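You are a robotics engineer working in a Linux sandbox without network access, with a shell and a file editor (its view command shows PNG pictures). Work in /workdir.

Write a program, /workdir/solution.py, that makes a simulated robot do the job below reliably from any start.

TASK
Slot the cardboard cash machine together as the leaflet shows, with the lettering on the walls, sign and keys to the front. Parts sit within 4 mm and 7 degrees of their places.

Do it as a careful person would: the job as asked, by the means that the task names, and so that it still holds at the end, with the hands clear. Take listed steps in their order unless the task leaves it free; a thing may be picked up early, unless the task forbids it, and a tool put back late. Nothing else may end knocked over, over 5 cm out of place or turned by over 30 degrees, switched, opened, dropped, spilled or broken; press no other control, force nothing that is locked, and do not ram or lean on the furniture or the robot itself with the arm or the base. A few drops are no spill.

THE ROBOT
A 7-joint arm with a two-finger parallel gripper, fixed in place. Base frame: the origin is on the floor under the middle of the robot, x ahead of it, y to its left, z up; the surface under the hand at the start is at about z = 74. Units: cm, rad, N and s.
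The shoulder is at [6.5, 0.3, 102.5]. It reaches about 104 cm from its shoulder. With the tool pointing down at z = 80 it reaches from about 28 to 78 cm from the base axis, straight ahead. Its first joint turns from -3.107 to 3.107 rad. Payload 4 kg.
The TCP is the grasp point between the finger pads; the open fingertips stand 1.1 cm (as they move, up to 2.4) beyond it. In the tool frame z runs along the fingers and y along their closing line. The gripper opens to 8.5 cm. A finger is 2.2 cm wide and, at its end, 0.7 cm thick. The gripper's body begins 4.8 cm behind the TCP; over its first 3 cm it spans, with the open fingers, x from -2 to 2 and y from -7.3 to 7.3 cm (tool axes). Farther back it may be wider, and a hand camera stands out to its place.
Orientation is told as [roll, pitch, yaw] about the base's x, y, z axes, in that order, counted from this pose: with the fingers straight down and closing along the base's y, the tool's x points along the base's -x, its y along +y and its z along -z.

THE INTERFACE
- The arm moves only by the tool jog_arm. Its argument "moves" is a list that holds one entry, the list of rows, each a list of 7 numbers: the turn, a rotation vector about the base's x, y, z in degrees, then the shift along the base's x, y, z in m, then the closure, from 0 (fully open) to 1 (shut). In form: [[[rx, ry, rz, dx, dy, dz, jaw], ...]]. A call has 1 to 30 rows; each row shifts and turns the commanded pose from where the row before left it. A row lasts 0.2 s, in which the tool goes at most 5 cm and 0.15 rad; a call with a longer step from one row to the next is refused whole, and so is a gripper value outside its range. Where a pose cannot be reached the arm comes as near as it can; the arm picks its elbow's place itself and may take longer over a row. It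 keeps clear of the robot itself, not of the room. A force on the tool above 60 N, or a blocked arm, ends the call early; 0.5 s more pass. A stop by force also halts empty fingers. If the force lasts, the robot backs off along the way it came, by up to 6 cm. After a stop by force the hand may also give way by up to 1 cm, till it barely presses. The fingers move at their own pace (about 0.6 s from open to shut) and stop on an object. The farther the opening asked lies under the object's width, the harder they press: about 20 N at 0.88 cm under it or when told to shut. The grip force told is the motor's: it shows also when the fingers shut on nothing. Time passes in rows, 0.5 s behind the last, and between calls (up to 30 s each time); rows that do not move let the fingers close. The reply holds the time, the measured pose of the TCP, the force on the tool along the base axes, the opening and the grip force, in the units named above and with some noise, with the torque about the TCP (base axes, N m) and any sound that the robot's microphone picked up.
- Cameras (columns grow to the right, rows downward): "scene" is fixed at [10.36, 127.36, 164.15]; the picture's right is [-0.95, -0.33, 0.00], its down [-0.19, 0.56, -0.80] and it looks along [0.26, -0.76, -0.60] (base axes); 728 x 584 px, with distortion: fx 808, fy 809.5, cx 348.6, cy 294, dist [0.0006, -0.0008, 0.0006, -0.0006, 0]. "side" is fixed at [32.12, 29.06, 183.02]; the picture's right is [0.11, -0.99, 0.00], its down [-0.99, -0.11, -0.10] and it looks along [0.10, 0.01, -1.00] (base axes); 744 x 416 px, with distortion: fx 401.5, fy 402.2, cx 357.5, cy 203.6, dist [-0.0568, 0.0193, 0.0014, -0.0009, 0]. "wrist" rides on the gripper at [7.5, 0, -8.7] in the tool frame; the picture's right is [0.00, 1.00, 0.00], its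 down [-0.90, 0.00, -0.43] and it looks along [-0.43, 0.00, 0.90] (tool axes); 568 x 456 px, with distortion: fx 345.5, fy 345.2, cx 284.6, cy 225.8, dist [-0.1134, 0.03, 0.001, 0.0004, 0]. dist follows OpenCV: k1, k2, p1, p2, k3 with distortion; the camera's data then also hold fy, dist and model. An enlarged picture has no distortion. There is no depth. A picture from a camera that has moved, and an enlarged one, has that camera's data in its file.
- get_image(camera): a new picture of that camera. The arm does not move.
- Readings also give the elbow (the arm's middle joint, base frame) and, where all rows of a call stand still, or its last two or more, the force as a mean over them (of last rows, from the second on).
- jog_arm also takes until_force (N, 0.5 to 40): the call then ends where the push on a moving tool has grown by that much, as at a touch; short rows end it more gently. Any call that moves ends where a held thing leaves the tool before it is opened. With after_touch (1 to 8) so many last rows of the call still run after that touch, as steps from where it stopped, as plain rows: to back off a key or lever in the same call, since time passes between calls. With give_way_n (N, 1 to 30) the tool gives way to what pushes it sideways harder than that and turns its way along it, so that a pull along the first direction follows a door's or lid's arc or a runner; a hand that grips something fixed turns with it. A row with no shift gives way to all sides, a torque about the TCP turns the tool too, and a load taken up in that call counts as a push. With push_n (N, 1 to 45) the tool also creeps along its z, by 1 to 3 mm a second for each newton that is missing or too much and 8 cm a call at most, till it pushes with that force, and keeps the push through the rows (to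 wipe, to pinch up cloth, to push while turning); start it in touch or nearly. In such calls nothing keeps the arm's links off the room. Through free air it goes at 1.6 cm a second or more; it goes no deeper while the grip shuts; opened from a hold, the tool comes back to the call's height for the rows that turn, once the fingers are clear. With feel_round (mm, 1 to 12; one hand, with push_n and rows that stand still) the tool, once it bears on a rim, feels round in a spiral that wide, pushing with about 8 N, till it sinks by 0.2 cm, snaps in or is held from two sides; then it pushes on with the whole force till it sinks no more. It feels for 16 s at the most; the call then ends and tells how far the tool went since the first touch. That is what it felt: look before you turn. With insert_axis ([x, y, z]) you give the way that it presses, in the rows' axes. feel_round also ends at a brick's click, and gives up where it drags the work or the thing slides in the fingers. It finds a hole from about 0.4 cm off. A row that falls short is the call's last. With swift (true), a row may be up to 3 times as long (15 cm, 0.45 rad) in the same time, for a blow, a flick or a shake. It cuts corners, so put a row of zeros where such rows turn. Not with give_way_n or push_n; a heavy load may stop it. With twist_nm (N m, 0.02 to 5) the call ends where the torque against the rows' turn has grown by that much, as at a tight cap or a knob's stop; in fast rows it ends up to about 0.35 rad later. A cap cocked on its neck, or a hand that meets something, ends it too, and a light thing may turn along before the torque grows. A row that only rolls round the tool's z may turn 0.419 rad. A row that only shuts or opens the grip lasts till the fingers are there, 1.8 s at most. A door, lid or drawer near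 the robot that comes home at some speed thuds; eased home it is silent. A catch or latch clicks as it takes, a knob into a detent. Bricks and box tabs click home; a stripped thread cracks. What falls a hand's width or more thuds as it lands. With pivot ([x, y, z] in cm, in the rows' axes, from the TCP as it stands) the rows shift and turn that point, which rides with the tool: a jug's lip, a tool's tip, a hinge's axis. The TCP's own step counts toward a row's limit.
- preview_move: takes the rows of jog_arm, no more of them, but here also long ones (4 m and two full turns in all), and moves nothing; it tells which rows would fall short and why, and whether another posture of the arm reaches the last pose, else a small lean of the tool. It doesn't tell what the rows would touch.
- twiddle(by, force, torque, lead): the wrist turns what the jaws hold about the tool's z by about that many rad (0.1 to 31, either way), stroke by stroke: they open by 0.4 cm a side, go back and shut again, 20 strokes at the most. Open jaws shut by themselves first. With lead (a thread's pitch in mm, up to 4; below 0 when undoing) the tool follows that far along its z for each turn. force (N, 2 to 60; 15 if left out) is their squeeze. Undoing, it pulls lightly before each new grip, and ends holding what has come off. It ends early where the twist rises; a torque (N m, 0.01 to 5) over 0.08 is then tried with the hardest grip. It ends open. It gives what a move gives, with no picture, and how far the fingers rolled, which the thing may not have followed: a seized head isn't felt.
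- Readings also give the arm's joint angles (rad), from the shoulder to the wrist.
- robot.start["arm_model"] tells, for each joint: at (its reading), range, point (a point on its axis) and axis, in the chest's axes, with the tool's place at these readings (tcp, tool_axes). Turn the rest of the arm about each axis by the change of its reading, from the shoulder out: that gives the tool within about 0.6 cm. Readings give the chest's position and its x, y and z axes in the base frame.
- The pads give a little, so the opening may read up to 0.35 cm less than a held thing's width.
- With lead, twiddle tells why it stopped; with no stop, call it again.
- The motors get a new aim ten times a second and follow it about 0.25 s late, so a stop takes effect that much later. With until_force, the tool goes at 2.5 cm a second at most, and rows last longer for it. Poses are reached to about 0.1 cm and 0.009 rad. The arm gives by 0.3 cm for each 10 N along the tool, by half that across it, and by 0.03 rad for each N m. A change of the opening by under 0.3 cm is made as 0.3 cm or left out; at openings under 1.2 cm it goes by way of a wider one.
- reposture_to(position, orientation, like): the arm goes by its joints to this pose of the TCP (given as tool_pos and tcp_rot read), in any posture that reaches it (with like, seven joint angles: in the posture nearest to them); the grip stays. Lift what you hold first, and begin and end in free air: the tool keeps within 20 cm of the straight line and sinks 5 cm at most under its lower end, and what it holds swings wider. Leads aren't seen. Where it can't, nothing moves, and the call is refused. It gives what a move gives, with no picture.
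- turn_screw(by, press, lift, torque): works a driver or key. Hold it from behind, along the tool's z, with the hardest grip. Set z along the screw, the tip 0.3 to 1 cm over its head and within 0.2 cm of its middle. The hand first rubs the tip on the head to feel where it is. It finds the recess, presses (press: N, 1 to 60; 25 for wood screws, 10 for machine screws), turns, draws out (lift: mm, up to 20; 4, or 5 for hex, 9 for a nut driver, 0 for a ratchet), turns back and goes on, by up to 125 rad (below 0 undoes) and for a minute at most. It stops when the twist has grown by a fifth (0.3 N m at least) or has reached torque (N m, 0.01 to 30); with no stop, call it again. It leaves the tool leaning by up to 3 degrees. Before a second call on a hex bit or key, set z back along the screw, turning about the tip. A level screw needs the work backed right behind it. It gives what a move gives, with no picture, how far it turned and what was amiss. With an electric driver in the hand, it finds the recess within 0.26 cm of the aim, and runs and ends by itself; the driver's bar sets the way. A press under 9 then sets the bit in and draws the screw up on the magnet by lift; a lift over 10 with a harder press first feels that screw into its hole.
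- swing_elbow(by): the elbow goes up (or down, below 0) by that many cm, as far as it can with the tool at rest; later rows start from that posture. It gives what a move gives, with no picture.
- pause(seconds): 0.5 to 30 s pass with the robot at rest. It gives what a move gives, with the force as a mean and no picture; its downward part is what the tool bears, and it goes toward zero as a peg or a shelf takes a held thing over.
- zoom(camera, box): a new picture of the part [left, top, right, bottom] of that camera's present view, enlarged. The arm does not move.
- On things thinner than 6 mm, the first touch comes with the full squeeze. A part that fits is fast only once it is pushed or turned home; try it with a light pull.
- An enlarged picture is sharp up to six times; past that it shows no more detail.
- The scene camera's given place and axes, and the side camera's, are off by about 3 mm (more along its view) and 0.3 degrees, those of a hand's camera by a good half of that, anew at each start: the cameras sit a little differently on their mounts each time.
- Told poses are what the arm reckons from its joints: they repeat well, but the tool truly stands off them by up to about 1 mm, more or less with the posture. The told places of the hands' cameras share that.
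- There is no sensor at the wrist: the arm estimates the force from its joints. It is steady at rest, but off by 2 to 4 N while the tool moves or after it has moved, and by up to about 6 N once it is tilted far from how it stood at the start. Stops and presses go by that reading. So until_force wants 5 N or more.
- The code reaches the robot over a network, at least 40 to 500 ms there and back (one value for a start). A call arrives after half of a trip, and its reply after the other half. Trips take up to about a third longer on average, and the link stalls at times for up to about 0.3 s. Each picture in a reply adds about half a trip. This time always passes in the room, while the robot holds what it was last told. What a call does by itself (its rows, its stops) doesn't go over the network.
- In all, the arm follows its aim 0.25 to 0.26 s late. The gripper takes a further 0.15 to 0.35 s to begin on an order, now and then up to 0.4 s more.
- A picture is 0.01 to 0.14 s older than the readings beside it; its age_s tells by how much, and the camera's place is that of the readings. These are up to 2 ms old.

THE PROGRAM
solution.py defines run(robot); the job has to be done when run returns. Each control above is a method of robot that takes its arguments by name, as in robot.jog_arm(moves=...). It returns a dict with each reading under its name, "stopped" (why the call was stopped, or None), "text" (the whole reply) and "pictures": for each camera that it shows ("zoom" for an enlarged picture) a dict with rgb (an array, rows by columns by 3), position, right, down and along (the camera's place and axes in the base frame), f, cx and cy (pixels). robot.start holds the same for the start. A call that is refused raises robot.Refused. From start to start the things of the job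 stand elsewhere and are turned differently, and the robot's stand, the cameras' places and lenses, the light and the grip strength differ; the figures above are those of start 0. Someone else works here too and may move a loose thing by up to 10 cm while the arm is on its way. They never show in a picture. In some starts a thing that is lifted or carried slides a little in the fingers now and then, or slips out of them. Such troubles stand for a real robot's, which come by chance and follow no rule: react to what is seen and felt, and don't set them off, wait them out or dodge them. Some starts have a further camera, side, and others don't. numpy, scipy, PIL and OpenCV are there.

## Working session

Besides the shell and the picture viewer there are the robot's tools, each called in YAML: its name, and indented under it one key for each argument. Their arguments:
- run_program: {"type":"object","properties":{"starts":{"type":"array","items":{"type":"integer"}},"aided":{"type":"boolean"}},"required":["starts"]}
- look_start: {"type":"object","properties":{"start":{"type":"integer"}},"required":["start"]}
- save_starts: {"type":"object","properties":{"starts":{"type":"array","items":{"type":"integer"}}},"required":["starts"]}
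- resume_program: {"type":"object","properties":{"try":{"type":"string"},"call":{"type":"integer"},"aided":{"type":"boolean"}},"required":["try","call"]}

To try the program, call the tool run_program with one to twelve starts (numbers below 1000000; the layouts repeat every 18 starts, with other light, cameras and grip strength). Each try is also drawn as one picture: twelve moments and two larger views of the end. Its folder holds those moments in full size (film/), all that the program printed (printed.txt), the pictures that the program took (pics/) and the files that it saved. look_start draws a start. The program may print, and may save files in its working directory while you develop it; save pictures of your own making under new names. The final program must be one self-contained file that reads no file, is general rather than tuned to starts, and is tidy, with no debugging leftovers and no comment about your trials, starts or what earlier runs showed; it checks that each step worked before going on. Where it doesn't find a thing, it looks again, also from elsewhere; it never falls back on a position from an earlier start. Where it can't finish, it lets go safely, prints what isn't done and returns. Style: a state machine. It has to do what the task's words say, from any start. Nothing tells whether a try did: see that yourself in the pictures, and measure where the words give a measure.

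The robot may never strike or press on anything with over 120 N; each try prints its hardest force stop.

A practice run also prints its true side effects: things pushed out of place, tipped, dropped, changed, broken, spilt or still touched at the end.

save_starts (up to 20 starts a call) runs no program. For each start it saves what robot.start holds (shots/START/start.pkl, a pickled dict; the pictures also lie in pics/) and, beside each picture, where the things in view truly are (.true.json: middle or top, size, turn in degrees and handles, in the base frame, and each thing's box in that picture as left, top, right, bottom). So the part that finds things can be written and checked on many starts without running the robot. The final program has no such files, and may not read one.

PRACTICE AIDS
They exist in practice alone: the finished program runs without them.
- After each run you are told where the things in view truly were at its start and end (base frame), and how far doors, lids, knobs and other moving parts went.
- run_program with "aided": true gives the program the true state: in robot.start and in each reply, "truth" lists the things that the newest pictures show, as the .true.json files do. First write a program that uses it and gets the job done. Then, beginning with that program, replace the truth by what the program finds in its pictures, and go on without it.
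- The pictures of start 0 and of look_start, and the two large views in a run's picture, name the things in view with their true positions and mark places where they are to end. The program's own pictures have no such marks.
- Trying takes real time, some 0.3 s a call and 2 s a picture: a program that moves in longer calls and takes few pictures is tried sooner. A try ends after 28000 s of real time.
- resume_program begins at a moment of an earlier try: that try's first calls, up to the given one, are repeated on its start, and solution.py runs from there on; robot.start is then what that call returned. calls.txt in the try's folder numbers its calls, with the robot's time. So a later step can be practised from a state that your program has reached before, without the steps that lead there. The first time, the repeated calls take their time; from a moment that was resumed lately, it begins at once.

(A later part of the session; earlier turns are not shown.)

```bash
cd /workdir; cat src/d_arm.py src/e_plan.py
```

```text
# ----------------------------------------------------------------------------
# The arm
# ----------------------------------------------------------------------------

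DOWN = np.diag([-1.0, 1.0, -1.0])
UPPER_ARM, FOREARM, WRIST = 42.08, 31.43, 30.95
FIRM = 15.0


class Setback(Exception):
    """A step did not work as planned."""


@lru_cache(None)
def limb(length):
    return Shape(Prism('z', -5, length + 5, circle(0, 0, 12, 8)))


class Chain:
    """The arm's kinematics, from the model that the robot tells."""

    def __init__(self, start):
        model = start['arm_model']
        chest = pose(start['chest position'], np.array(start['chest axes']).T)
        self.at, self.range = np.array(model['at']), np.array(model['range'])
        self.points = apply(chest, model['point'])
        self.axes = unit(np.array(model['axis']) @ chest[:3, :3].T)
        self.tool = chest @ pose(model['tcp'], Rotation.from_matrix(np.array(model['tool_axes']).T).as_matrix())
        self.shoulder = np.r_[self.points[0, :2], self.points[1, 2]]

    def stretch(self, tools):
        """For tool poses and a raised elbow: the wrist's distance from the shoulder, its bend and its roll."""
        y, z = tools[..., :3, 1], tools[..., :3, 2]
        out = tools[..., :3, 3] - WRIST * z - self.shoulder
        distance = norm(out, axis=-1, keepdims=True)
        up = unit(Z - unit(out) * unit(out)[..., 2:])
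        along = (FOREARM ** 2 - UPPER_ARM ** 2 + distance ** 2) / (2 * distance)
        forearm = unit(along * unit(out) - np.sqrt((FOREARM ** 2 - along ** 2).clip(0)) * up)
        hinge = np.cross(up, out)
        hinge = unit(hinge - (forearm + z) * (hinge * z).sum(-1, keepdims=True)
                     / (1 + (forearm * z).sum(-1, keepdims=True)))
        roll = np.arctan2((np.cross(hinge, y) * z).sum(-1), -(hinge * y).sum(-1))
        swivel = np.cross(forearm, z)
        roll_alone = np.arctan2((np.cross(swivel, y) * z).sum(-1), -(swivel * y).sum(-1))
        bend = np.arccos((forearm * z).sum(-1).clip(-1, 1))
        return distance[..., 0], bend, np.where(bend > 0.5, roll_alone, roll)

    def within_reach(self, T, nearest, farthest):
        """The pose, shifted level as far as the reach demands, and leant outward as far as the wrist does."""
        axis = np.cross(T[:3, 3] - self.shoulder, Z)
        for lean in range(0, 60, 2):
            P = pose(T[:3, 3], turn(axis, lean) @ T[:3, :3])
            out = P[:3, 3] - WRIST * P[:3, 2] - self.shoulder
            level = np.sqrt(max(np.clip(norm(out), nearest, farthest) ** 2 - out[2] ** 2, 0))
            P = shifted(P, np.r_[unit(out[:2]) * level - out[:2], 0])
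            if self.stretch(P)[1] < 1.99:
                break
        return P

    def forward(self, joints):
        """The tool's pose, and a point on each joint's axis with its direction."""
        T, points, axes = np.eye(4), [], []
        for p, a, R in zip(self.points, self.axes,
                           Rotation.from_rotvec(self.axes * (joints - self.at)[:, None]).as_matrix()):
            points.append(apply(T, p))
            axes.append(T[:3, :3] @ a)
            T = T @ pose(p - R @ p, R)
        return T @ self.tool, np.array(points), np.array(axes)

    def limbs(self, joints):
        """The arm's links as bodies, from the stand to the wrist."""
        points = self.forward(joints)[1]
        ends = [self.shoulder - 40 * Z, self.shoulder, points[3], points[5]]
        return [(limb(round(norm(b - a))), pose(a, Rotation.align_vectors([b - a], [Z])[0].as_matrix()))
                for a, b in zip(ends, ends[1:])]

    def solve(self, goal, joints):
        """Joint angles near the given ones that reach the goal, or None."""
        for _ in range(80):
            T, points, axes = self.forward(joints)
            error = np.r_[(goal - T)[:3, 3] / 30, Rotation.from_matrix(goal[:3, :3] @ T[:3, :3].T).as_rotvec()]
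            if norm(error) < 0.001:
                return joints
            J = np.vstack([np.cross(axes, T[:3, 3] - points).T / 30, axes.T])
            change = J.T @ np.linalg.solve(J @ J.T + 1e-4 * np.eye(6), error)
            joints = np.clip(joints + change * min(1, 0.3 / np.abs(change).max()), *self.range.T)
        return None

    def upright(self, goal):
        """A posture for the goal with the elbow up and the joints clear of their stops."""
        heading = np.arctan2(*(goal[:2, 3] - self.shoulder[:2])[::-1])
        found = [self.solve(goal, np.array([heading + e / 2, 0.6, e, 1.2, -e / 2, 1.2, last]))
                 for e in (0, 0.5, -0.5) for last in (-2, 0, 2)]
        return min((q for q in found if q is not None), default=None, key=lambda q: abs(q[2]) + 0.2 * abs(q[4])
                   - 4 * min(0.3, np.minimum(q - self.range[:, 0], self.range[:, 1] - q).min()))


class Arm:
    """Moves the tool through poses, and keeps the latest readings."""

    def __init__(self, robot):
        self.robot, self.chain, self.jaw = robot, Chain(robot.start), 0.0
        self.stiffnesses = []
        self.note(robot.start)

    def note(self, reply):
        self.tool = pose(reply['tool_pos'], Rotation.from_euler('xyz', reply['tcp_rot']).as_matrix() @ DOWN)
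        self.reading, self.joints = self.tool, np.array(reply['joint angles'])
        self.width, self.squeeze = reply['gripper_width'], reply['grip_force']

    def rows(self, poses, stride, radians):
        rows, last = [], self.tool
        for T in poses:
            shift = (T - last)[:3, 3]
            rotation = Rotation.from_matrix(T[:3, :3] @ last[:3, :3].T).as_rotvec()
            n = max(1, int(np.ceil(max(norm(shift) / stride, norm(rotation) / radians))))
            rows += [np.r_[np.degrees(rotation) / n, shift / 100 / n, self.jaw].tolist()] * n
            last = T
        return rows

    def reaches(self, way, then=()):
        """Whether the arm can follow the way, and then go through further poses."""
        rows = self.rows([*thinned(np.array(way), 30 - len(then)), *then], 100, 3.2)
        return 'fall short' not in self.robot.preview_move(moves=[rows])['text']

    def move(self, *poses, stride=4.6, **options):
        """Go through the poses. Tells whether nothing stopped the arm."""
        rows = self.rows(poses, stride, 0.145)
        for i in range(0, len(rows), 30):
            reply = self.robot.jog_arm(moves=[rows[i:i + 30]], **options)
            self.note(self.robot.pause(seconds=1) if 'left the tool' in (reply['stopped'] or '') else reply)
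            if reply['stopped'] or 'out of reach' in reply['text']:
                return False
        return True

    def set_jaw(self, width):
        """The opening for the moves to come; at 0 the fingers shut on what is between them."""
        self.jaw = float(np.clip(1 - width / 8.55, 0, 1)) if width < OPEN else 0.0

    def grip(self, width):
        self.set_jaw(width)
        self.move(self.tool)

    def pinch(self, width):
        """Close on a thing with a force that card can bear. Tells whether the fingers hold it.

        The force grows with how far the opening lies under the width; each grip shows how fast.
        """
        under = FIRM / np.median(self.stiffnesses or [60])
        for _ in range(3):
            self.grip(width - 0.045 - under)
            if not max(0.12, width - 0.4) < self.width < width + 0.25:
                return False
            if self.jaw < 1 and self.width > width - 0.12:
                self.stiffnesses.append(np.clip(self.squeeze / under, 17, 80))
            if self.squeeze > 0.6 * FIRM:
                break
            under = min(under * FIRM / max(self.squeeze, 1), under + 0.4)
            self.grip(width + 0.4)
        return self.squeeze > 3

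    def reposture(self, goal):
        joints = self.chain.upright(goal)
        if joints is None:
            raise Setback('no posture reaches the goal')
        angles = Rotation.from_matrix(goal[:3, :3] @ DOWN).as_euler('xyz')
        self.note(self.robot.reposture_to(position=goal[:3, 3].tolist(), orientation=angles.tolist(),
                                          like=joints.tolist()))


class Eyes:
    """Takes pictures, and keeps what is known of the cameras' true poses."""

    def __init__(self, robot, arm):
        self.robot, self.arm = robot, arm
        self.lenses = {name: View(robot.start['pictures'][name]) for name in ('wrist', 'scene')}
        self.mounts = {name: np.eye(4) for name in self.lenses}
        self.on_hand, self.discords = inv(arm.tool) @ self.lenses['wrist'].told, []

    def camera(self, name, tool):
        return (tool @ self.on_hand if name == 'wrist' else self.lenses[name].told) @ self.mounts[name]

    def pixels(self, name, points, tool):
        return self.lenses[name].project(points, self.camera(name, tool))

    def discord(self, position):
        """How far the hand camera's told places steadily lie from where the arm's readings put them."""
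        tool = self.arm.reading
        self.discords.append(np.c_[tool[:3, :3], np.eye(3), position - (tool @ self.on_hand)[:3, 3]])
        rows = np.vstack(self.discords)
        return rows[-3:, :6] @ np.linalg.lstsq(rows[:, :6], rows[:, 6], rcond=0.02)[0]

    def look(self, name, points=None):
        """A view of a camera: whole, or enlarged round the points."""
        if points is None:
            picture = self.robot.get_image(camera=name)['pictures'][name]
        else:
            size = self.lenses[name].size
            pixels = self.pixels(name, points, self.arm.tool).clip(0, size)
            low, high = pixels.min(0), pixels.max(0)
            half = size * np.clip(((high - low + 8) / size).max(), 1 / 6, 0.98) / 2
            middle = np.clip((low + high) / 2, half, size - half)
            box = np.rint(np.r_[middle - half, middle + half]).astype(int).tolist()
            picture = self.robot.zoom(camera=name, box=box)['pictures']['zoom']
        if name == 'wrist':
            picture = {**picture, 'position': picture['position'] - self.discord(np.array(picture['position']))}
        view = View(picture, self.mounts[name])
        if name == 'wrist':
            self.arm.tool = view.told @ inv(self.on_hand)
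        view.hand = [(hand(round(self.arm.width, 1), name != 'wrist'), self.arm.tool)]
        if name != 'wrist':
            view.hand += self.arm.chain.limbs(self.arm.joints)
        return view


# ----------------------------------------------------------------------------
# Ways through the air
# ----------------------------------------------------------------------------

NEAREST, FARTHEST = 25.5, 73.0
SURFACE = 74.0
CRUISE = SURFACE + 8.5


def swing_and_twist(T):
    """The tool's lean from straight down, as a rotation vector, and its turn about the vertical."""
    lean = unit(np.cross(-Z, T[:3, 2])) * np.arccos(np.clip(-T[2, 2], -1, 1))
    R = Rotation.from_rotvec(-lean).as_matrix() @ T[:3, :3] @ DOWN
    return lean, np.arctan2(R[1, 0], R[0, 0])


class Pilot:
    """Brings the hand, with what it holds, to a pose: up, across and down."""

    def __init__(self, arm):
        self.arm, self.chain = arm, arm.chain

    def legs(self, start, goal, height, turns):
        (lean0, twist0), (lean1, twist1) = swing_and_twist(start), swing_and_twist(goal)
        twist = (twist1 - twist0 + np.pi) % (2 * np.pi) - np.pi + 2 * np.pi * turns
        a, b = (shifted(T, (0, 0, max(0, height - T[2, 3]))) for T in (start, goal))
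        n = int(np.ceil(max(norm((b - a)[:3, 3]) / 4.2, np.hypot(twist, norm(lean1 - lean0)) / 0.135, 1)))
        far = np.clip(self.chain.stretch(np.array([start, goal]))[0] + (0.5, 0), 71.5, FARTHEST + 0.2)
        near = np.clip(self.chain.stretch(np.array([start, goal]))[0], 0, 29)

        def limited(T, share):
            return self.chain.within_reach(T, *(np.interp(share, (0, 1), v) for v in (near, far)))

        def vertical(A, B, share):
            count = int(np.ceil(abs(B[2, 3] - A[2, 3]) / 4.2))
            return [limited(between(A, B, (i + 1) / count), share) for i in range(count)]

        across = []
        for s in np.arange(1, n + 1) / n:
            lean = Rotation.from_rotvec(lean0 + s * (lean1 - lean0)).as_matrix()
            across.append(limited(pose((a + s * (b - a))[:3, 3],
                                       lean @ turn(Z, np.degrees(twist0 + s * twist)) @ DOWN), s))
        return vertical(start, a, 0), across, vertical(b, goal, 1)

    def plan(self, start, goal, turns, movers, obstacles):
        """The lowest way that is clear. movers: shapes with their poses in the tool's frame."""
        def gaps(T):
            return np.array([obstacles.gap(shape, T @ at, 1.6) for shape, at in movers])

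        def hanging(T):
            return T[2, 3] - min(apply(T @ at, shape.corners)[:, 2].min() for shape, at in movers)

        first, last = (np.minimum(gaps(T), 0.4) - 0.12 for T in (start, goal))
        lowest = max(start[2, 3], goal[2, 3])
        if norm((goal - start)[:2, 3]) > 4:
            lowest = max(lowest, CRUISE + max(hanging(start), hanging(goal)))
        for height in lowest + np.arange(0, 32, 2.0):
            up, across, down = self.legs(start, goal, height, turns)
            legs = (([start, *up][-1:] + across, 1.5), (up, first), (down, last))
            if all((gaps(T) > need).all() for leg, need in legs for T in leg):
                return [*up, *up[-1:], *across, *across[-1:], *down][:-1] + [goal]
        return None

    def ways(self, goal):
        """Whole turns to add to the shortest twist, the likeliest first."""
        start = self.arm.tool
        twist = (swing_and_twist(goal)[1] - swing_and_twist(start)[1] + np.pi) % (2 * np.pi) - np.pi
        wrists = [T[:3, 3] - WRIST * T[:3, 2] - self.chain.shoulder for T in (start, goal)]
        heading = np.diff(np.unwrap([np.arctan2(w[1], w[0]) for w in wrists]))[0]
        roll = self.arm.joints[6] + self.arm.joints[4] * np.cos(self.arm.joints[5]) + twist - heading
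        return sorted((0, -1, 1), key=lambda turns: abs(roll + 2 * np.pi * turns) + 0.1 * abs(turns))[:2]

    def fly(self, goal, obstacles, movers, then=()):
        """Go to the goal in a posture from which the poses in `then` can be reached."""
        for turns in self.ways(goal):
            way = self.plan(self.arm.tool, goal, turns, movers, obstacles)
            if way and self.arm.reaches(way, then):
                return self.arm.move(*way)
        if self.chain.upright(goal) is None:
            raise Setback('the arm cannot reach so far')
        return self.fly_by_joints(goal, obstacles, movers, then)

    def fly_by_joints(self, goal, obstacles, movers, then):
        """Change the posture high above everything, then come down."""
        height = obstacles.high[1:, 2].max() + 10 + max(norm(s.high - s.low) for s, _ in movers[1:] or [(PADS, 0)])
        high = [self.chain.within_reach(shifted(T, (0, 0, max(0, height - T[2, 3]))), 32, 62)
                for T in (self.arm.tool, goal)]
        way = self.plan(self.arm.tool, high[0], 0, movers, obstacles)
        if way is None or not self.arm.move(*way):
            return False
        self.arm.reposture(high[1])
        way = self.plan(self.arm.tool, goal, 0, movers, obstacles)
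        if way is None or not self.arm.reaches(way, then):
            raise Setback('no clear way for the arm')
        return self.arm.move(*way)

    def vantage(self, target, distance, heading, camera):
        """A tool pose from which the hand's camera has the target above the fingers in its picture."""
        R = turn(Z, heading) @ DOWN
        T = pose(-R @ (distance * unit((-0.25, 0, 1)) + camera[:3, 3]), R)
        axis = np.cross(Z, self.chain.shoulder - target)
        leaning = np.array([pose(target, turn(axis, lean)) @ T for lean in sorted(range(-24, 49, 4), key=abs)])
        reach, bend, _ = self.chain.stretch(leaning)
        return leaning[np.argmax((reach > 30) & (reach < 71) & (bend < 1.9))]
```

```bash
cd /workdir; cat src/e_qgrasp.py src/b_parts.py
```

```text
# ----------------------------------------------------------------------------
# Choosing how to hold a part
# ----------------------------------------------------------------------------

STEEPEST = 66
HOVER = 1.2


@lru_cache(None)
def holds(part):
    """Tool poses in the part's frame that pinch it, with their widths and how poorly each one holds."""
    tools, widths, costs = [], [], []
    for prism, at in part.pinches:
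        width = prism.hi - prism.lo
        uv = grid(prism.low + 0.04, prism.high, 0.12, 0)[:, :2]
        uv = uv[prism.encloses(uv)]
        middle = (prism.axes @ apply(inv(at), part.shape.middle))[:2]
        edgewise = width > 3 and np.ptp(uv, axis=0).min() < 0.7
        depths = (0.15, 0.3, 0.45) * int(edgewise) + (0.6, 0.8, 1.05, 1.4, 1.8, 2.3, 2.8)
        for angle in np.radians(np.arange(0, 360, 7.5)):
            ahead, aside = np.array([np.cos(angle), np.sin(angle)]), np.array([-np.sin(angle), np.cos(angle)])
            s, t = uv @ ahead, uv @ aside
            z = np.r_[ahead, 0] @ prism.axes
            for offset in (t.min() + t.max()) / 2 + np.arange(-12, 13) * np.clip(np.ptp(t) / 8, 0.4, 0.9):
                strip = np.abs(t - offset) < 1.05
                for depth in depths if strip.any() else ():
                    reach = s[strip].min() + depth
                    patch = uv[strip & (s < reach - 0.1)]
                    if len(patch) < (3 if edgewise else 14) or reach > s[strip].max() + 0.6:
                        continue
                    centre = patch.mean(0)
                    cost = 0.5 / max(norm(patch.std(0)), 0.3 * edgewise) + 0.1 * norm(centre - middle) + 0.12 * width \
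                        + edgewise * (1.5 + 2 * max(0, 0.6 - depth) + max(0, 1 - len(patch) / 14)) \
                        + 0.8 * abs(centre @ aside - offset) + 0.3 * max(0, reach - centre @ ahead - 1.3)
                    tcp = np.r_[ahead * (reach - tip(width)) + aside * offset, 0] @ prism.axes
                    for y in (prism.axes[2], -prism.axes[2]):
                        toward_camera = (prism.axes @ np.cross(y, z))[:2] @ aside
                        end_unseen = width < 1 and ((t[s < reach + 1] - offset) * toward_camera).max() > 7.7
                        tools.append(at @ pose(tcp, np.c_[np.cross(y, z), y, z]))
                        widths.append(width)
                        costs.append(cost + 0.35 * end_unseen)
    return np.array(tools), np.array(widths), np.array(costs)


class Grasp:
    """tool: the tool's pose in the part's frame. taken, goal: the part's poses when gripped and when let go.

    way: the part's offsets from the goal as it goes in. opening, release: the openings before and after.
    gates: as a part's, if the goal is not its place.
    """

    def __init__(self, tool, width, taken, goal, way, opening, release, cost):
        self.tool, self.width, self.taken, self.goal, self.way = tool, width, taken, goal, way
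        self.opening, self.release, self.cost, self.gates = opening, release, cost, None


def along(way, height):
    """The offset at a height of a way that leads down."""
    return np.r_[[np.interp(height, way[::-1, 2], way[::-1, i]) for i in (0, 1)], height]


def swayed(way, gate, offset):
    """The way, bent so as to meet leaning walls at a gate and to set them upright below it."""
    heights = np.unique([*way[:, 2], gate, gate - 3])[::-1]
    return np.array([along(way, z) + offset * np.clip((z - gate) / 3 + 1, 0, z / gate) for z in heights])


def strain(chain, tools):
    """How awkward each tool pose is for the arm: infinite where it cannot be taken."""
    lean = np.degrees(np.arccos((-tools[:, 2, 2]).clip(-1, 1)))
    reach, bend, roll = chain.stretch(tools)
    cost = 0.004 * lean + 0.12 * (reach - 69.5).clip(0) + 0.08 * (30 - reach).clip(0) \
        + 2 * (bend - 1.8).clip(0) + 0.8 * (np.abs(roll) - 2.3).clip(0)
    return np.where((lean < STEEPEST) & (reach > NEAREST) & (reach < FARTHEST) & (bend < 1.98), cost, np.inf)


def room(obstacles, opening, poses):
    """The least gap, up to 0.5 cm, that the hand leaves at any of the poses."""
    shape, least = hand(round(min(opening, OPEN), 1)), 0.5
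    for T in poses:
        least = min(least, obstacles.gap(shape, T, 0.5)) if least > 0.1 else least
    return least


def best_opening(obstacles, tool, width, gaps):
    """The most room that the open hand can have on its way in to a pose, and the opening for it."""
    way = [tool @ pose((0, 0, -back)) for back in (0, 1.5, 3.5)]
    most, opening = max((round(room(obstacles, w, way), 2), -w) for w in np.clip(width + 2 * np.array(gaps), 1.3, OPEN))
    return most, -opening


def choose_grasp(chain, part, here, taken, goals, way, bodies, shunned=()):
    """The best grasp that takes the part from here along a way into one of the goals, or None.

    shunned: the tool's poses on the part in grasps that have failed.
    """
    if not goals:
        return None
    tools, widths, costs = holds(part)
    for failed in shunned:
        costs = costs + 0.5 * ((tools[:, :3, :3] * failed[:3, :3]).sum((1, 2)) > 2.85)
    tips = np.array([np.c_[np.full_like(widths, x), s * (widths / 2 + y), tip(widths) - z, np.ones_like(widths)]
                     for x, y, z in ((0.75, 0.2, 0), (-0.75, 0.2, 0), (1.1, 0.6, 0.4), (-1.1, 0.6, 0.4))
                     for s in (-1, 1)])
    tips = np.einsum('nij,knj->nki', tools[:, :3], tips)
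    bodies = [(shape, shifted(T, -0.07 * Z * (part.shape is CARD and shape is CUTTING_MAT))) for shape, T in bodies]
    others, at_pick, at_taken, *at_goals = (Obstacles([*bodies, *[(part.shape, T)] * (T is not None)])
                                            for T in (None, here, taken, *goals))

    def priced(T, obstacles, lift, costs):
        costs = costs + (strain(chain, T @ tools) + strain(chain, shifted(T @ tools, lift))) / 2
        usable = np.flatnonzero(np.isfinite(costs))
        if len(usable):
            costs[usable[obstacles.gaps(apply(T, tips[usable]), 0.2).min(1) < 0.12]] = np.inf
        return costs

    @lru_cache(None)
    def picking(i):
        if room(at_taken, widths[i] + 0.3, [taken @ tools[i]]) < 0.12:
            return 0, OPEN
        return best_opening(at_pick, taken @ tools[i], widths[i], (0.3, 0.5, 0.75, 1.1))

    def placing(g, i):
        tool = goals[g] @ tools[i]
        held = room(others, widths[i], [shifted(tool, along(way, z)) for z in np.arange(0, way[0, 2] + 1, 2.0)])
        if held < 0.12:
            return 0, OPEN
        most, opening = best_opening(at_goals[g], tool, widths[i], (0.3, 0.55))
        return min(most, held), opening

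    def hidden(g, i):
        hover = shifted(goals[g], way[0] + HOVER * Z)
        points, eye = apply(hover, thinned(part.shape.edges[:, 0], 30)), apply(hover @ tools[i], EYE)
        return np.any([shape.blocks(T, points, eye) for shape, T in bodies], 0).mean()

    costs = priced(taken, at_taken, 2.5 * Z, costs)
    table = np.array([priced(T, at, way[0] + HOVER * Z, costs + 0.3 * (1 + (T @ tools)[:, 2, 2]))
                      for T, at in zip(goals, at_goals)])
    best = None
    for flat in np.argsort(table, axis=None)[:min(np.isfinite(table).sum(), 1500)]:
        g, i = np.unravel_index(flat, table.shape)
        if best and table[g, i] > best.cost - 0.05:
            break
        first, opening = picking(i)
        last, release = placing(g, i) if first >= 0.12 else (0, OPEN)
        cost = table[g, i] + 1.5 * sum(max(0, min(0.45, (OPEN - widths[i]) / 2) - r) for r in (first, last))
        cost += 2 * hidden(g, i) if last >= 0.12 else np.inf
        if cost < (best.cost if best else np.inf):
            best = Grasp(tools[i], widths[i], taken, goals[g], way, opening, release, cost)
    return best


def tipped(chain, part, here):
    """The pose of a standing panel when it leans a little toward the robot, as its rails allow."""
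    normal = part.shape.prisms[0].axes[2]
    toward = normal * np.sign(normal @ apply(inv(here), chain.shoulder))
    foot = pose((0, 0, part.shape.low[2] + 0.4))
    return here @ foot @ pose(R=turn(np.cross(Z, toward), 2.5)) @ inv(foot)

# ----------------------------------------------------------------------------
# The kit. Its frame: origin in the middle of the base's top, x to the back,
# y to the left. Each part has these axes when it sits in its place.
# ----------------------------------------------------------------------------

MAT, TABLE = -1.8, -2.6
BOARD = 0.3


def notch(u, edge, end, width=0.68):
    """A slot with a flared mouth, for an outline that runs along `edge` toward lower u."""
    w, flare = width / 2, edge + 0.5 * np.sign(end - edge)
    return [(u + w + 0.2, edge), (u + w, flare), (u + w, end),
            (u - w, end), (u - w, flare), (u - w - 0.2, edge)]


def tab(u, edge, end, width):
    """A tab with cut corners, for an outline that runs along `edge` toward lower u."""
    w, cut = width / 2, end - 0.4 * np.sign(end - edge)
    return [(u + w, edge), (u + w, cut), (u + w - 0.2, end),
            (u - w + 0.2, end), (u - w, cut), (u - w, edge)]


def cross_wall(height, slots, holes=(), paint=()):
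    h = height / 2
    outline = [(10.2, -h), *notch(8.5, -h, slots - h), *notch(-8.5, -h, slots - h),
               (-10.2, -h), (-10.2, h), (10.2, h)]
    return Shape(Prism('x', -BOARD, BOARD, outline, holes), paint=paint)


BASE_SLOTS = [rect(x, y, 3.06, 0.65) for x in (-4.2, 4.2) for y in (-8.5, 8.5)] \
    + [rect(-2.25, y, 5.06, 0.65) for y in (6.8, -0.45)]
POCKETS = {'red': (4.5, -4.03, 1.82, 2.75), 'yellow': (-2.82, -3.15, 6.3, 2.31),
           'blue': (-2.82, -6.35, 6.3, 1.92)}
PEG = (4.8, 3.0)
BASE = Shape(Prism('z', -0.6, 0, rounded(0, 0, 17.65, 22.43, 0.5),
                   BASE_SLOTS + [rect(*p) for p in POCKETS.values()]),
             Prism('z', 0, 3.6, circle(*PEG, 0.6, 16), rims=(True, False)))
PAINTED_RINGS = [Prism('z', 0, 0.002, rounded(x, y, w + 0.54, h + 0.54, 0.5), rims=(False, True))
                 for x, y, w, h in POCKETS.values()]
BASE.edges = np.vstack([BASE.edges[BASE.edges[:, 0, 2] > -0.01], *(ring.edges(0.3) for ring in PAINTED_RINGS)])

BATTERY = Shape(Prism('z', -2.38, 2.0, rounded(0, 0, 1.7, 2.6, 0.2), colour='red'),
                *(Prism('z', 2.0, 2.4, circle(0, y, 0.7, 12), colour='any', rims=(False, False))
                  for y in (-0.65, 0.65)), spacing=0.15, paint=[box((-1, 1), (-2, 2), (1, 3), 'any')])
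MOTOR = Shape(*soft_box((-1.26, 0, 0), (3.63, 2.2, 1.9), 0.2, 'yellow'),
              Prism('x', 0.555, 2.63, circle(0, 0, 1.92), colour='grey'),
              Prism('x', 2.63, 3.08, circle(0, 0, 1.92), colour='grey', rims=(False, True)), spacing=0.15)
ROLL = Shape(Prism('z', -1.5, 1.5, circle(0, 0, 2.43), [circle(0, 0, 0.8, 16)], 'white'), spacing=0.15)
SLEEVE = Shape(Prism('z', -2.7, 2.7, rect(0, 0, 6.2, 1.8), [rect(0, 0, 5.15, 0.55)]), spacing=0.2,
               paint=[box((-4, 4), (-1, 1), (2.65, 3), 'blue')])
MONEY = Shape(box((-4, 4), (-2.6, 2.6), (-0.6, 0.6), 'mint'), spacing=0.2,
              paint=[box((-0.8, 0.8), (-3, 3), (-1, 1), 'any')])
KEYS = Shape(Prism('z', -0.3, 0.6, rounded(0, 0, 4.4, 5.6, 0.3)),
             Prism('z', -0.6, -0.28, rounded(0, 0, 4.2, 5.4, 0.3), rims=(True, False)),
             *(Prism('z', 0.6, 0.602, rounded(x, y, 1.25, 1.15, 0.3), rims=(False, True))
               for x in (-1.35, 0, 1.35) for y in (-0.5, 0.75, 2)),
             spacing=0.2, paint=[box((-1.9, 0.3), (-2.5, -1.5), (0.55, 1), 'green')])
BEARER = Shape(Prism('y', -BOARD, BOARD, [
    (3.6, 2.6), *notch(2.2, 2.6, 0.65, 0.66), *notch(-2.2, 2.6, 0.65, 0.66), (-3.6, 2.6),
    (-3.6, -1.4), *tab(0, -1.4, -2.55, 5.0)[::-1], (3.6, -1.4)]), spacing=0.15)
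ROLLER = Shape(Prism('y', -4.4, 4.4, circle(0, 0, 0.6, 16)), Prism('y', -3.15, 3.15, circle(0, 0, 1.66)),
               *(Prism('y', y - 0.42, y + 0.42, circle(0, 0, 1.8), colour='red')
                 for y in 1.22 * np.arange(-2, 3)), spacing=0.2)
SIDE = Shape(Prism('y', -BOARD, BOARD, np.add((0, -6.92), [
    (7.8, 14), *notch(6.6, 14, 11), *tab(4.8, 14, 15, 1.6), *notch(3, 14, 11), (1.8, 14), (1.8, 6),
    *tab(-2.5, 6, 7, 2.4), *notch(-6.6, 6, 3), (-7.8, 6), (-7.8, 0),
    *tab(-4.2, 0, -1.15, 3)[::-1], *tab(4.2, 0, -1.15, 3)[::-1], (7.8, 0)])), spacing=0.2)
FRONT = cross_wall(6, 3, [rect(3.2, 0.48, 5.8, 0.75)])
BACK = cross_wall(14, 11)
SCREEN = cross_wall(8, 5, paint=[box((-1, -0.2), (-6.6, 6.6), (-2.3, 3.1), 'teal')])
KNOB = (0.2, 5.8)
DECK_HOLES = [rect(0.65, y, 2.52, 0.74) for y in (-8.5, 8.5)] + [rect(0.35, -6.35, 5.2, 0.5)]
DECK = Shape(Prism('z', -0.3, 0.3, rect(0, 0, 9.3, 20.4), DECK_HOLES + [rect(0.15, 0.5, 4.52, 5.72)]),
             Prism('z', -0.28, 0, rect(0.15, 0.5, 4.7, 5.9), rims=(False, False)),
             Prism('z', 0.3, 1.8, circle(*KNOB, 1.8), rims=(True, False)))
CARD = Shape(Prism('y', -0.15, 0.15, [(-2.5, 4.1), (2.5, 4.1), *tab(0, 0, -4.1, 5)[1:-1]], colour='purple'),
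             spacing=0.15, paint=[box((-3, 3), (-1, -0.1), (-5, -2.85), 'grey')])
ROOF = Shape(Prism('z', -0.3, 0.3, rect(0, 0, 5.8, 20.4),
                   [rect(0, y, 1.72, 0.74) for y in (-8.5, 8.5)] + [rect(0, 0, 0.65, 4.05)]))
SIGN = Shape(Prism('x', -BOARD, BOARD, [(4.5, -1.12), *tab(0, -1.12, -2.27, 4), (-4.5, -1.12),
                                        (-4.5, 2.28), (4.5, 2.28)]),
             spacing=0.2, paint=[box((-1, -0.2), (-5, 5), (-1.1, 3), 'orange')])
PANELS = (BEARER, SIDE, FRONT, BACK, SCREEN, CARD, SIGN)
SPINDLES = {ROLL: 2, ROLLER: 1}


def rails(x, y, axis, length, gap=0.36):
    """The two low rails between which a panel stands."""
    spans = [((-length / 2, length / 2), s * np.array([gap, gap + 0.8])) for s in (-1, 1)]
    return [box(x + np.array(u), y + np.array(v), (MAT, MAT + 0.9))
            for u, v in (s if axis == 'x' else s[::-1] for s in spans)]


FIXTURES = Shape(
    box((-8.8, 8.8), (-11.2, 11.2), (MAT, -0.6)),
    *(box((s * 8.85, s * 9.7), (-6.6, 6.6), (MAT, -0.9)) for s in (-1, 1)),
    *(box((-5.2, 5.2), (s * 11.25, s * 12.1), (MAT, -0.9)) for s in (-1, 1)),
    *(r for x in (0, 5, 10) for r in rails(x, -29, 'y', 16.4)),
    *(r for y in (25.3, 29.5) for r in rails(-15, y, 'x', 5.8)),
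    *(r for y in (34, 38.5) for r in rails(-12, y, 'x', 12.5)),
    *rails(-6.1, 19, 'y', 7.2), *rails(-15.4, -32.4, 'x', 4, 0.2),
    *(box((x - 0.85, x + 0.85), (y - 0.3, y + 0.3), (MAT, 0)) for x in (-18, -13) for y in (13.7, 21.3)),
    spacing=0.6)
CUTTING_MAT = Shape(box((-21.3, 12.1), (-40.9, 40.7), (TABLE, MAT)), spacing=0.6)
TABLE_TOP = box((-40, 60), (-90, 90), (TABLE - 5, TABLE))
LEAFLET = Prism('y', -22, 24, [(17, TABLE), (30, 30), (45, TABLE)])
WALL = box((-70, 60), (-75, -63), (TABLE, 70))
CLOTHS = [box((5, 25), (45, 62), (TABLE, 6.5)), box((5, 30), (-62, -42), (TABLE, 0.5))]
ROOM = Shape(TABLE_TOP, LEAFLET, WALL, *CLOTHS, spacing=3)


def faces(axes, size, middle=(0, 0, 0)):
    """Pinches across a block. A pinch is the prism between the pads, with its pose on the part."""
    return [(Prism('xyz'[k], -size[k] / 2, size[k] / 2, rect(0, 0, *np.delete(size, k) - 0.2)), pose(middle))
            for k in map('xyz'.index, axes)]


def diameters(diameter, height, middle=(0, 0, 0)):
    """Pinches across an upright cylinder."""
    prism = Prism('y', -diameter / 2, diameter / 2, rect(0, 0, 0.3, height - 0.2))
    return [(prism, pose(middle, turn(Z, a))) for a in range(0, 180, 20)]


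class Part:
    """A part of the kit.

    place: where its middle belongs. gates: the heights above that at which it has to find an
    opening, each with how far it may then be off along x and y. hosts: the parts that take it.
    rack: where the kit has it standing, if it has a rack. pinches: how it can be held, besides
    by its faces if it is a panel. twins: turns that leave it the same. entry: the height from
    which it goes straight down, by default its first gate. shy: how far to the front of its
    place it comes down, to pass a wall. detour: a way in that spares the arm's reach.
    """

    def __init__(self, name, shape, place, gates, hosts=(), rack=None, pinches=(),
                 twins=(np.eye(3),), entry=None, shy=0.0, detour=None):
        self.name, self.shape, self.place, self.gates, self.hosts = name, shape, pose(place), gates, hosts
        self.rack = None if rack is None else pose(rack)
        self.pinches = [(shape.prisms[0], np.eye(4))] * (shape in PANELS) + list(pinches)
        self.twins, self.shy = [pose(R=R) for R in twins], shy
        self.ways = [np.array([*way, (0, 0, 0)], float) for way in ([(0, 0, entry or max(gates))], detour) if way]


HALF_TURNS = [turn(Z, 0), turn(Z, 180)]
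ALL_TURNS = [turn(Z, a) @ turn(X, b) for a in range(0, 360, 60) for b in (0, 180)]
FREE = 9.0
BEARERS, SIDES = ('right bearer', 'left bearer'), ('right side wall', 'left side wall')

# In the order of the leaflet.
PARTS = [
    Part('battery', BATTERY, (*POCKETS['red'][:2], 1.8), {0.6: (0.08, 0.08)},
         pinches=faces('xy', (1.7, 2.6, 4.4), (0, 0, -0.2)), twins=HALF_TURNS),
    Part('motor', MOTOR, (*POCKETS['yellow'][:2], 0.35), {0.6: (0.08, 0.08)},
         pinches=faces('yz', (3.5, 2.2, 1.9), (-1.25, 0, 0))),
    Part('receipt roll', ROLL, (*PEG, 1.5), {3.6: (0.2, 0.2)}, pinches=diameters(2.4, 3), twins=ALL_TURNS, entry=4),
    Part('card sleeve', SLEEVE, (*POCKETS['blue'][:2], 2.1), {0.6: (0.08, 0.08)},
         pinches=faces('xy', (6.2, 1.8, 5.4)), twins=HALF_TURNS),
    *(Part(name, BEARER, (-2.25, y, 1.4), {1.15: (0.2, 0.13)}, (), (-15, rack, MAT + 2.55),
           faces('x', (7.2, 0.72, 4), (0, 0, 0.6)) + faces('z', (3.2, 0.72, 5.15)))
      for name, y, rack in zip(BEARERS, (-0.45, 6.8), (25.3, 29.5))),
    *(Part(f'{name} roller', ROLLER, (x, 3.175, 2.35), {1.95: (0.15, 0.12)}, BEARERS, (rack, 17.5, -0.3),
           faces('x', (1.8, 5.8, 0.5))) for name, x, rack in (('back', -0.05, -18), ('front', -4.45, -13))),
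    Part('money', MONEY, (-2.1, 3.175, 3.85), {0.75: (0.15, 0.15)}, pinches=faces('xy', (8, 5.2, 1.2)),
         twins=HALF_TURNS),
    *(Part(name, SIDE, (0, y, 6.92), {1.15: (0.2, 0.13)}, (), (-12, rack, MAT + 8.07),
           faces('x', (6, 0.72, 8), (4.8, 0, 3.08)) + faces('z', (2.8, 0.72, 6), (0.3, 0, -3.92)))
      for name, y, rack in zip(SIDES, (-8.5, 8.5), (34, 38.5))),
    Part('front wall', FRONT, (-6.6, 0, 3), {3: (0.15, 0.15)}, SIDES, (0, -29, MAT + 3),
         faces('z', (0.72, 14, 6)), entry=6),
    Part('back wall', BACK, (6.6, 0, 7), {11: (FREE, 0.15), 3: (0.15, FREE)}, SIDES, (10, -29, MAT + 7),
         entry=14, detour=[(-2.4, 0, 15), (-2.4, 0, 12), (0, 0, 5.5)]),
    Part('screen', SCREEN, (3, 0, 10), {5: (FREE, 0.15), 3: (0.15, FREE)}, SIDES, (5, -29, MAT + 4),
         faces('z', (0.72, 14, 8)), entry=8),
    Part('deck', DECK, (-3.15, 0, 6.3), {1.0: (0.18, 0.14)}, SIDES, (5.8, 28.5, -0.3),
         diameters(1.8, 1.4, (*KNOB, 1)), shy=1.0),
    Part('card', CARD, (-2.82, -6.35, 4.5), {6.2: (0.22, 0.11), 4.4: (0.22, 0.11)}, ('deck',),
         (-15.4, -32.4, MAT + 4.1), faces('x', (5, 0.42, 7.4))),
    Part('key block', KEYS, (-3, 0.5, 6.9), {0.3: (0.08, 0.08)}, ('deck',), pinches=faces('xy', (4.4, 5.6, 1.2))),
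    Part('roof', ROOF, (4.8, 0, 14.3), {1.0: (0.2, 0.14)}, SIDES, (-6.7, -29, -0.3),
         faces('x', (5.8, 20.4, 0.6))),
    Part('sign', SIGN, (4.8, 0, 15.72), {1.15: (0.13, 0.2)}, ('roof',), (-6.1, 19, MAT + 2.27),
         faces('z', (0.72, 3.6, 4.55))),
]


# ----------------------------------------------------------------------------
# The hand, in the tool's frame
# ----------------------------------------------------------------------------

OPEN = 8.5


def tip(width):
    """How far the fingertips stand beyond the TCP at this opening."""
    return np.sqrt(5.75 ** 2 - (3.7 - (OPEN - width) / 2) ** 2) - 3.3


def pad_prisms(width):
    t = tip(width)
    outline = [(-1.1, t - 3.75), (1.1, t - 3.75), *rounded(0, t - 1, 2.2, 2, 0.37)[8:]]
    return [Prism('y', *sorted((s * width / 2, s * (width / 2 + 0.64))), outline) for s in (-1, 1)]


def finger_prisms(width):
    h, t = width / 2, tip(width)
    link = np.array([(h + 0.1, t - 3.8), (h + 1.4, t - 3.8), (h + 1.4, t - 4.7), (2, -8), (0.6, -8),
                     (h + 0.1, t - 4.8)])
    outer = np.array([(h + 0.7, t - 3.7), (h + 2.9, t - 4.3), (h + 3.2, t - 4.9), (6.8, t - 9),
                      (6.5, t - 10.3), (3, -9), (h + 0.7, t - 5.2)])
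    rib = np.array(rect(h + 1.0, t - 2.4, 0.8, 3.6))
    return pad_prisms(width) + [Prism('x', -x, x, outline * (s, 1)) for s in (-1, 1)
                                for x, outline in ((0.8, rib), (1.7, link), (1.2, outer))]


PALM = [Prism('x', -2, 2, [(-2.2, -4.8), (2.2, -4.8), (4.2, -8), (4.2, -10.2), (-4.2, -10.2), (-4.2, -8)]),
        Prism('z', -33, -10.1, circle(0, 0, 8, 12)), box((-5.4, -3), (-1.7, 1.7), (-12, -8.2)),
        box((3, 7.7), (-4.6, 4.6), (-16.5, -14))]
EYE = (7.5, 0, -8.7)
LENS = box((3.5, 9.8), (-1.7, 1.7), (-12.2, -8.2))


@lru_cache(None)
def hand(width, lens=True):
    return Shape(*finger_prisms(width), *PALM, *[LENS] * lens)


PADS = Shape(*pad_prisms(OPEN), spacing=0.15)
```

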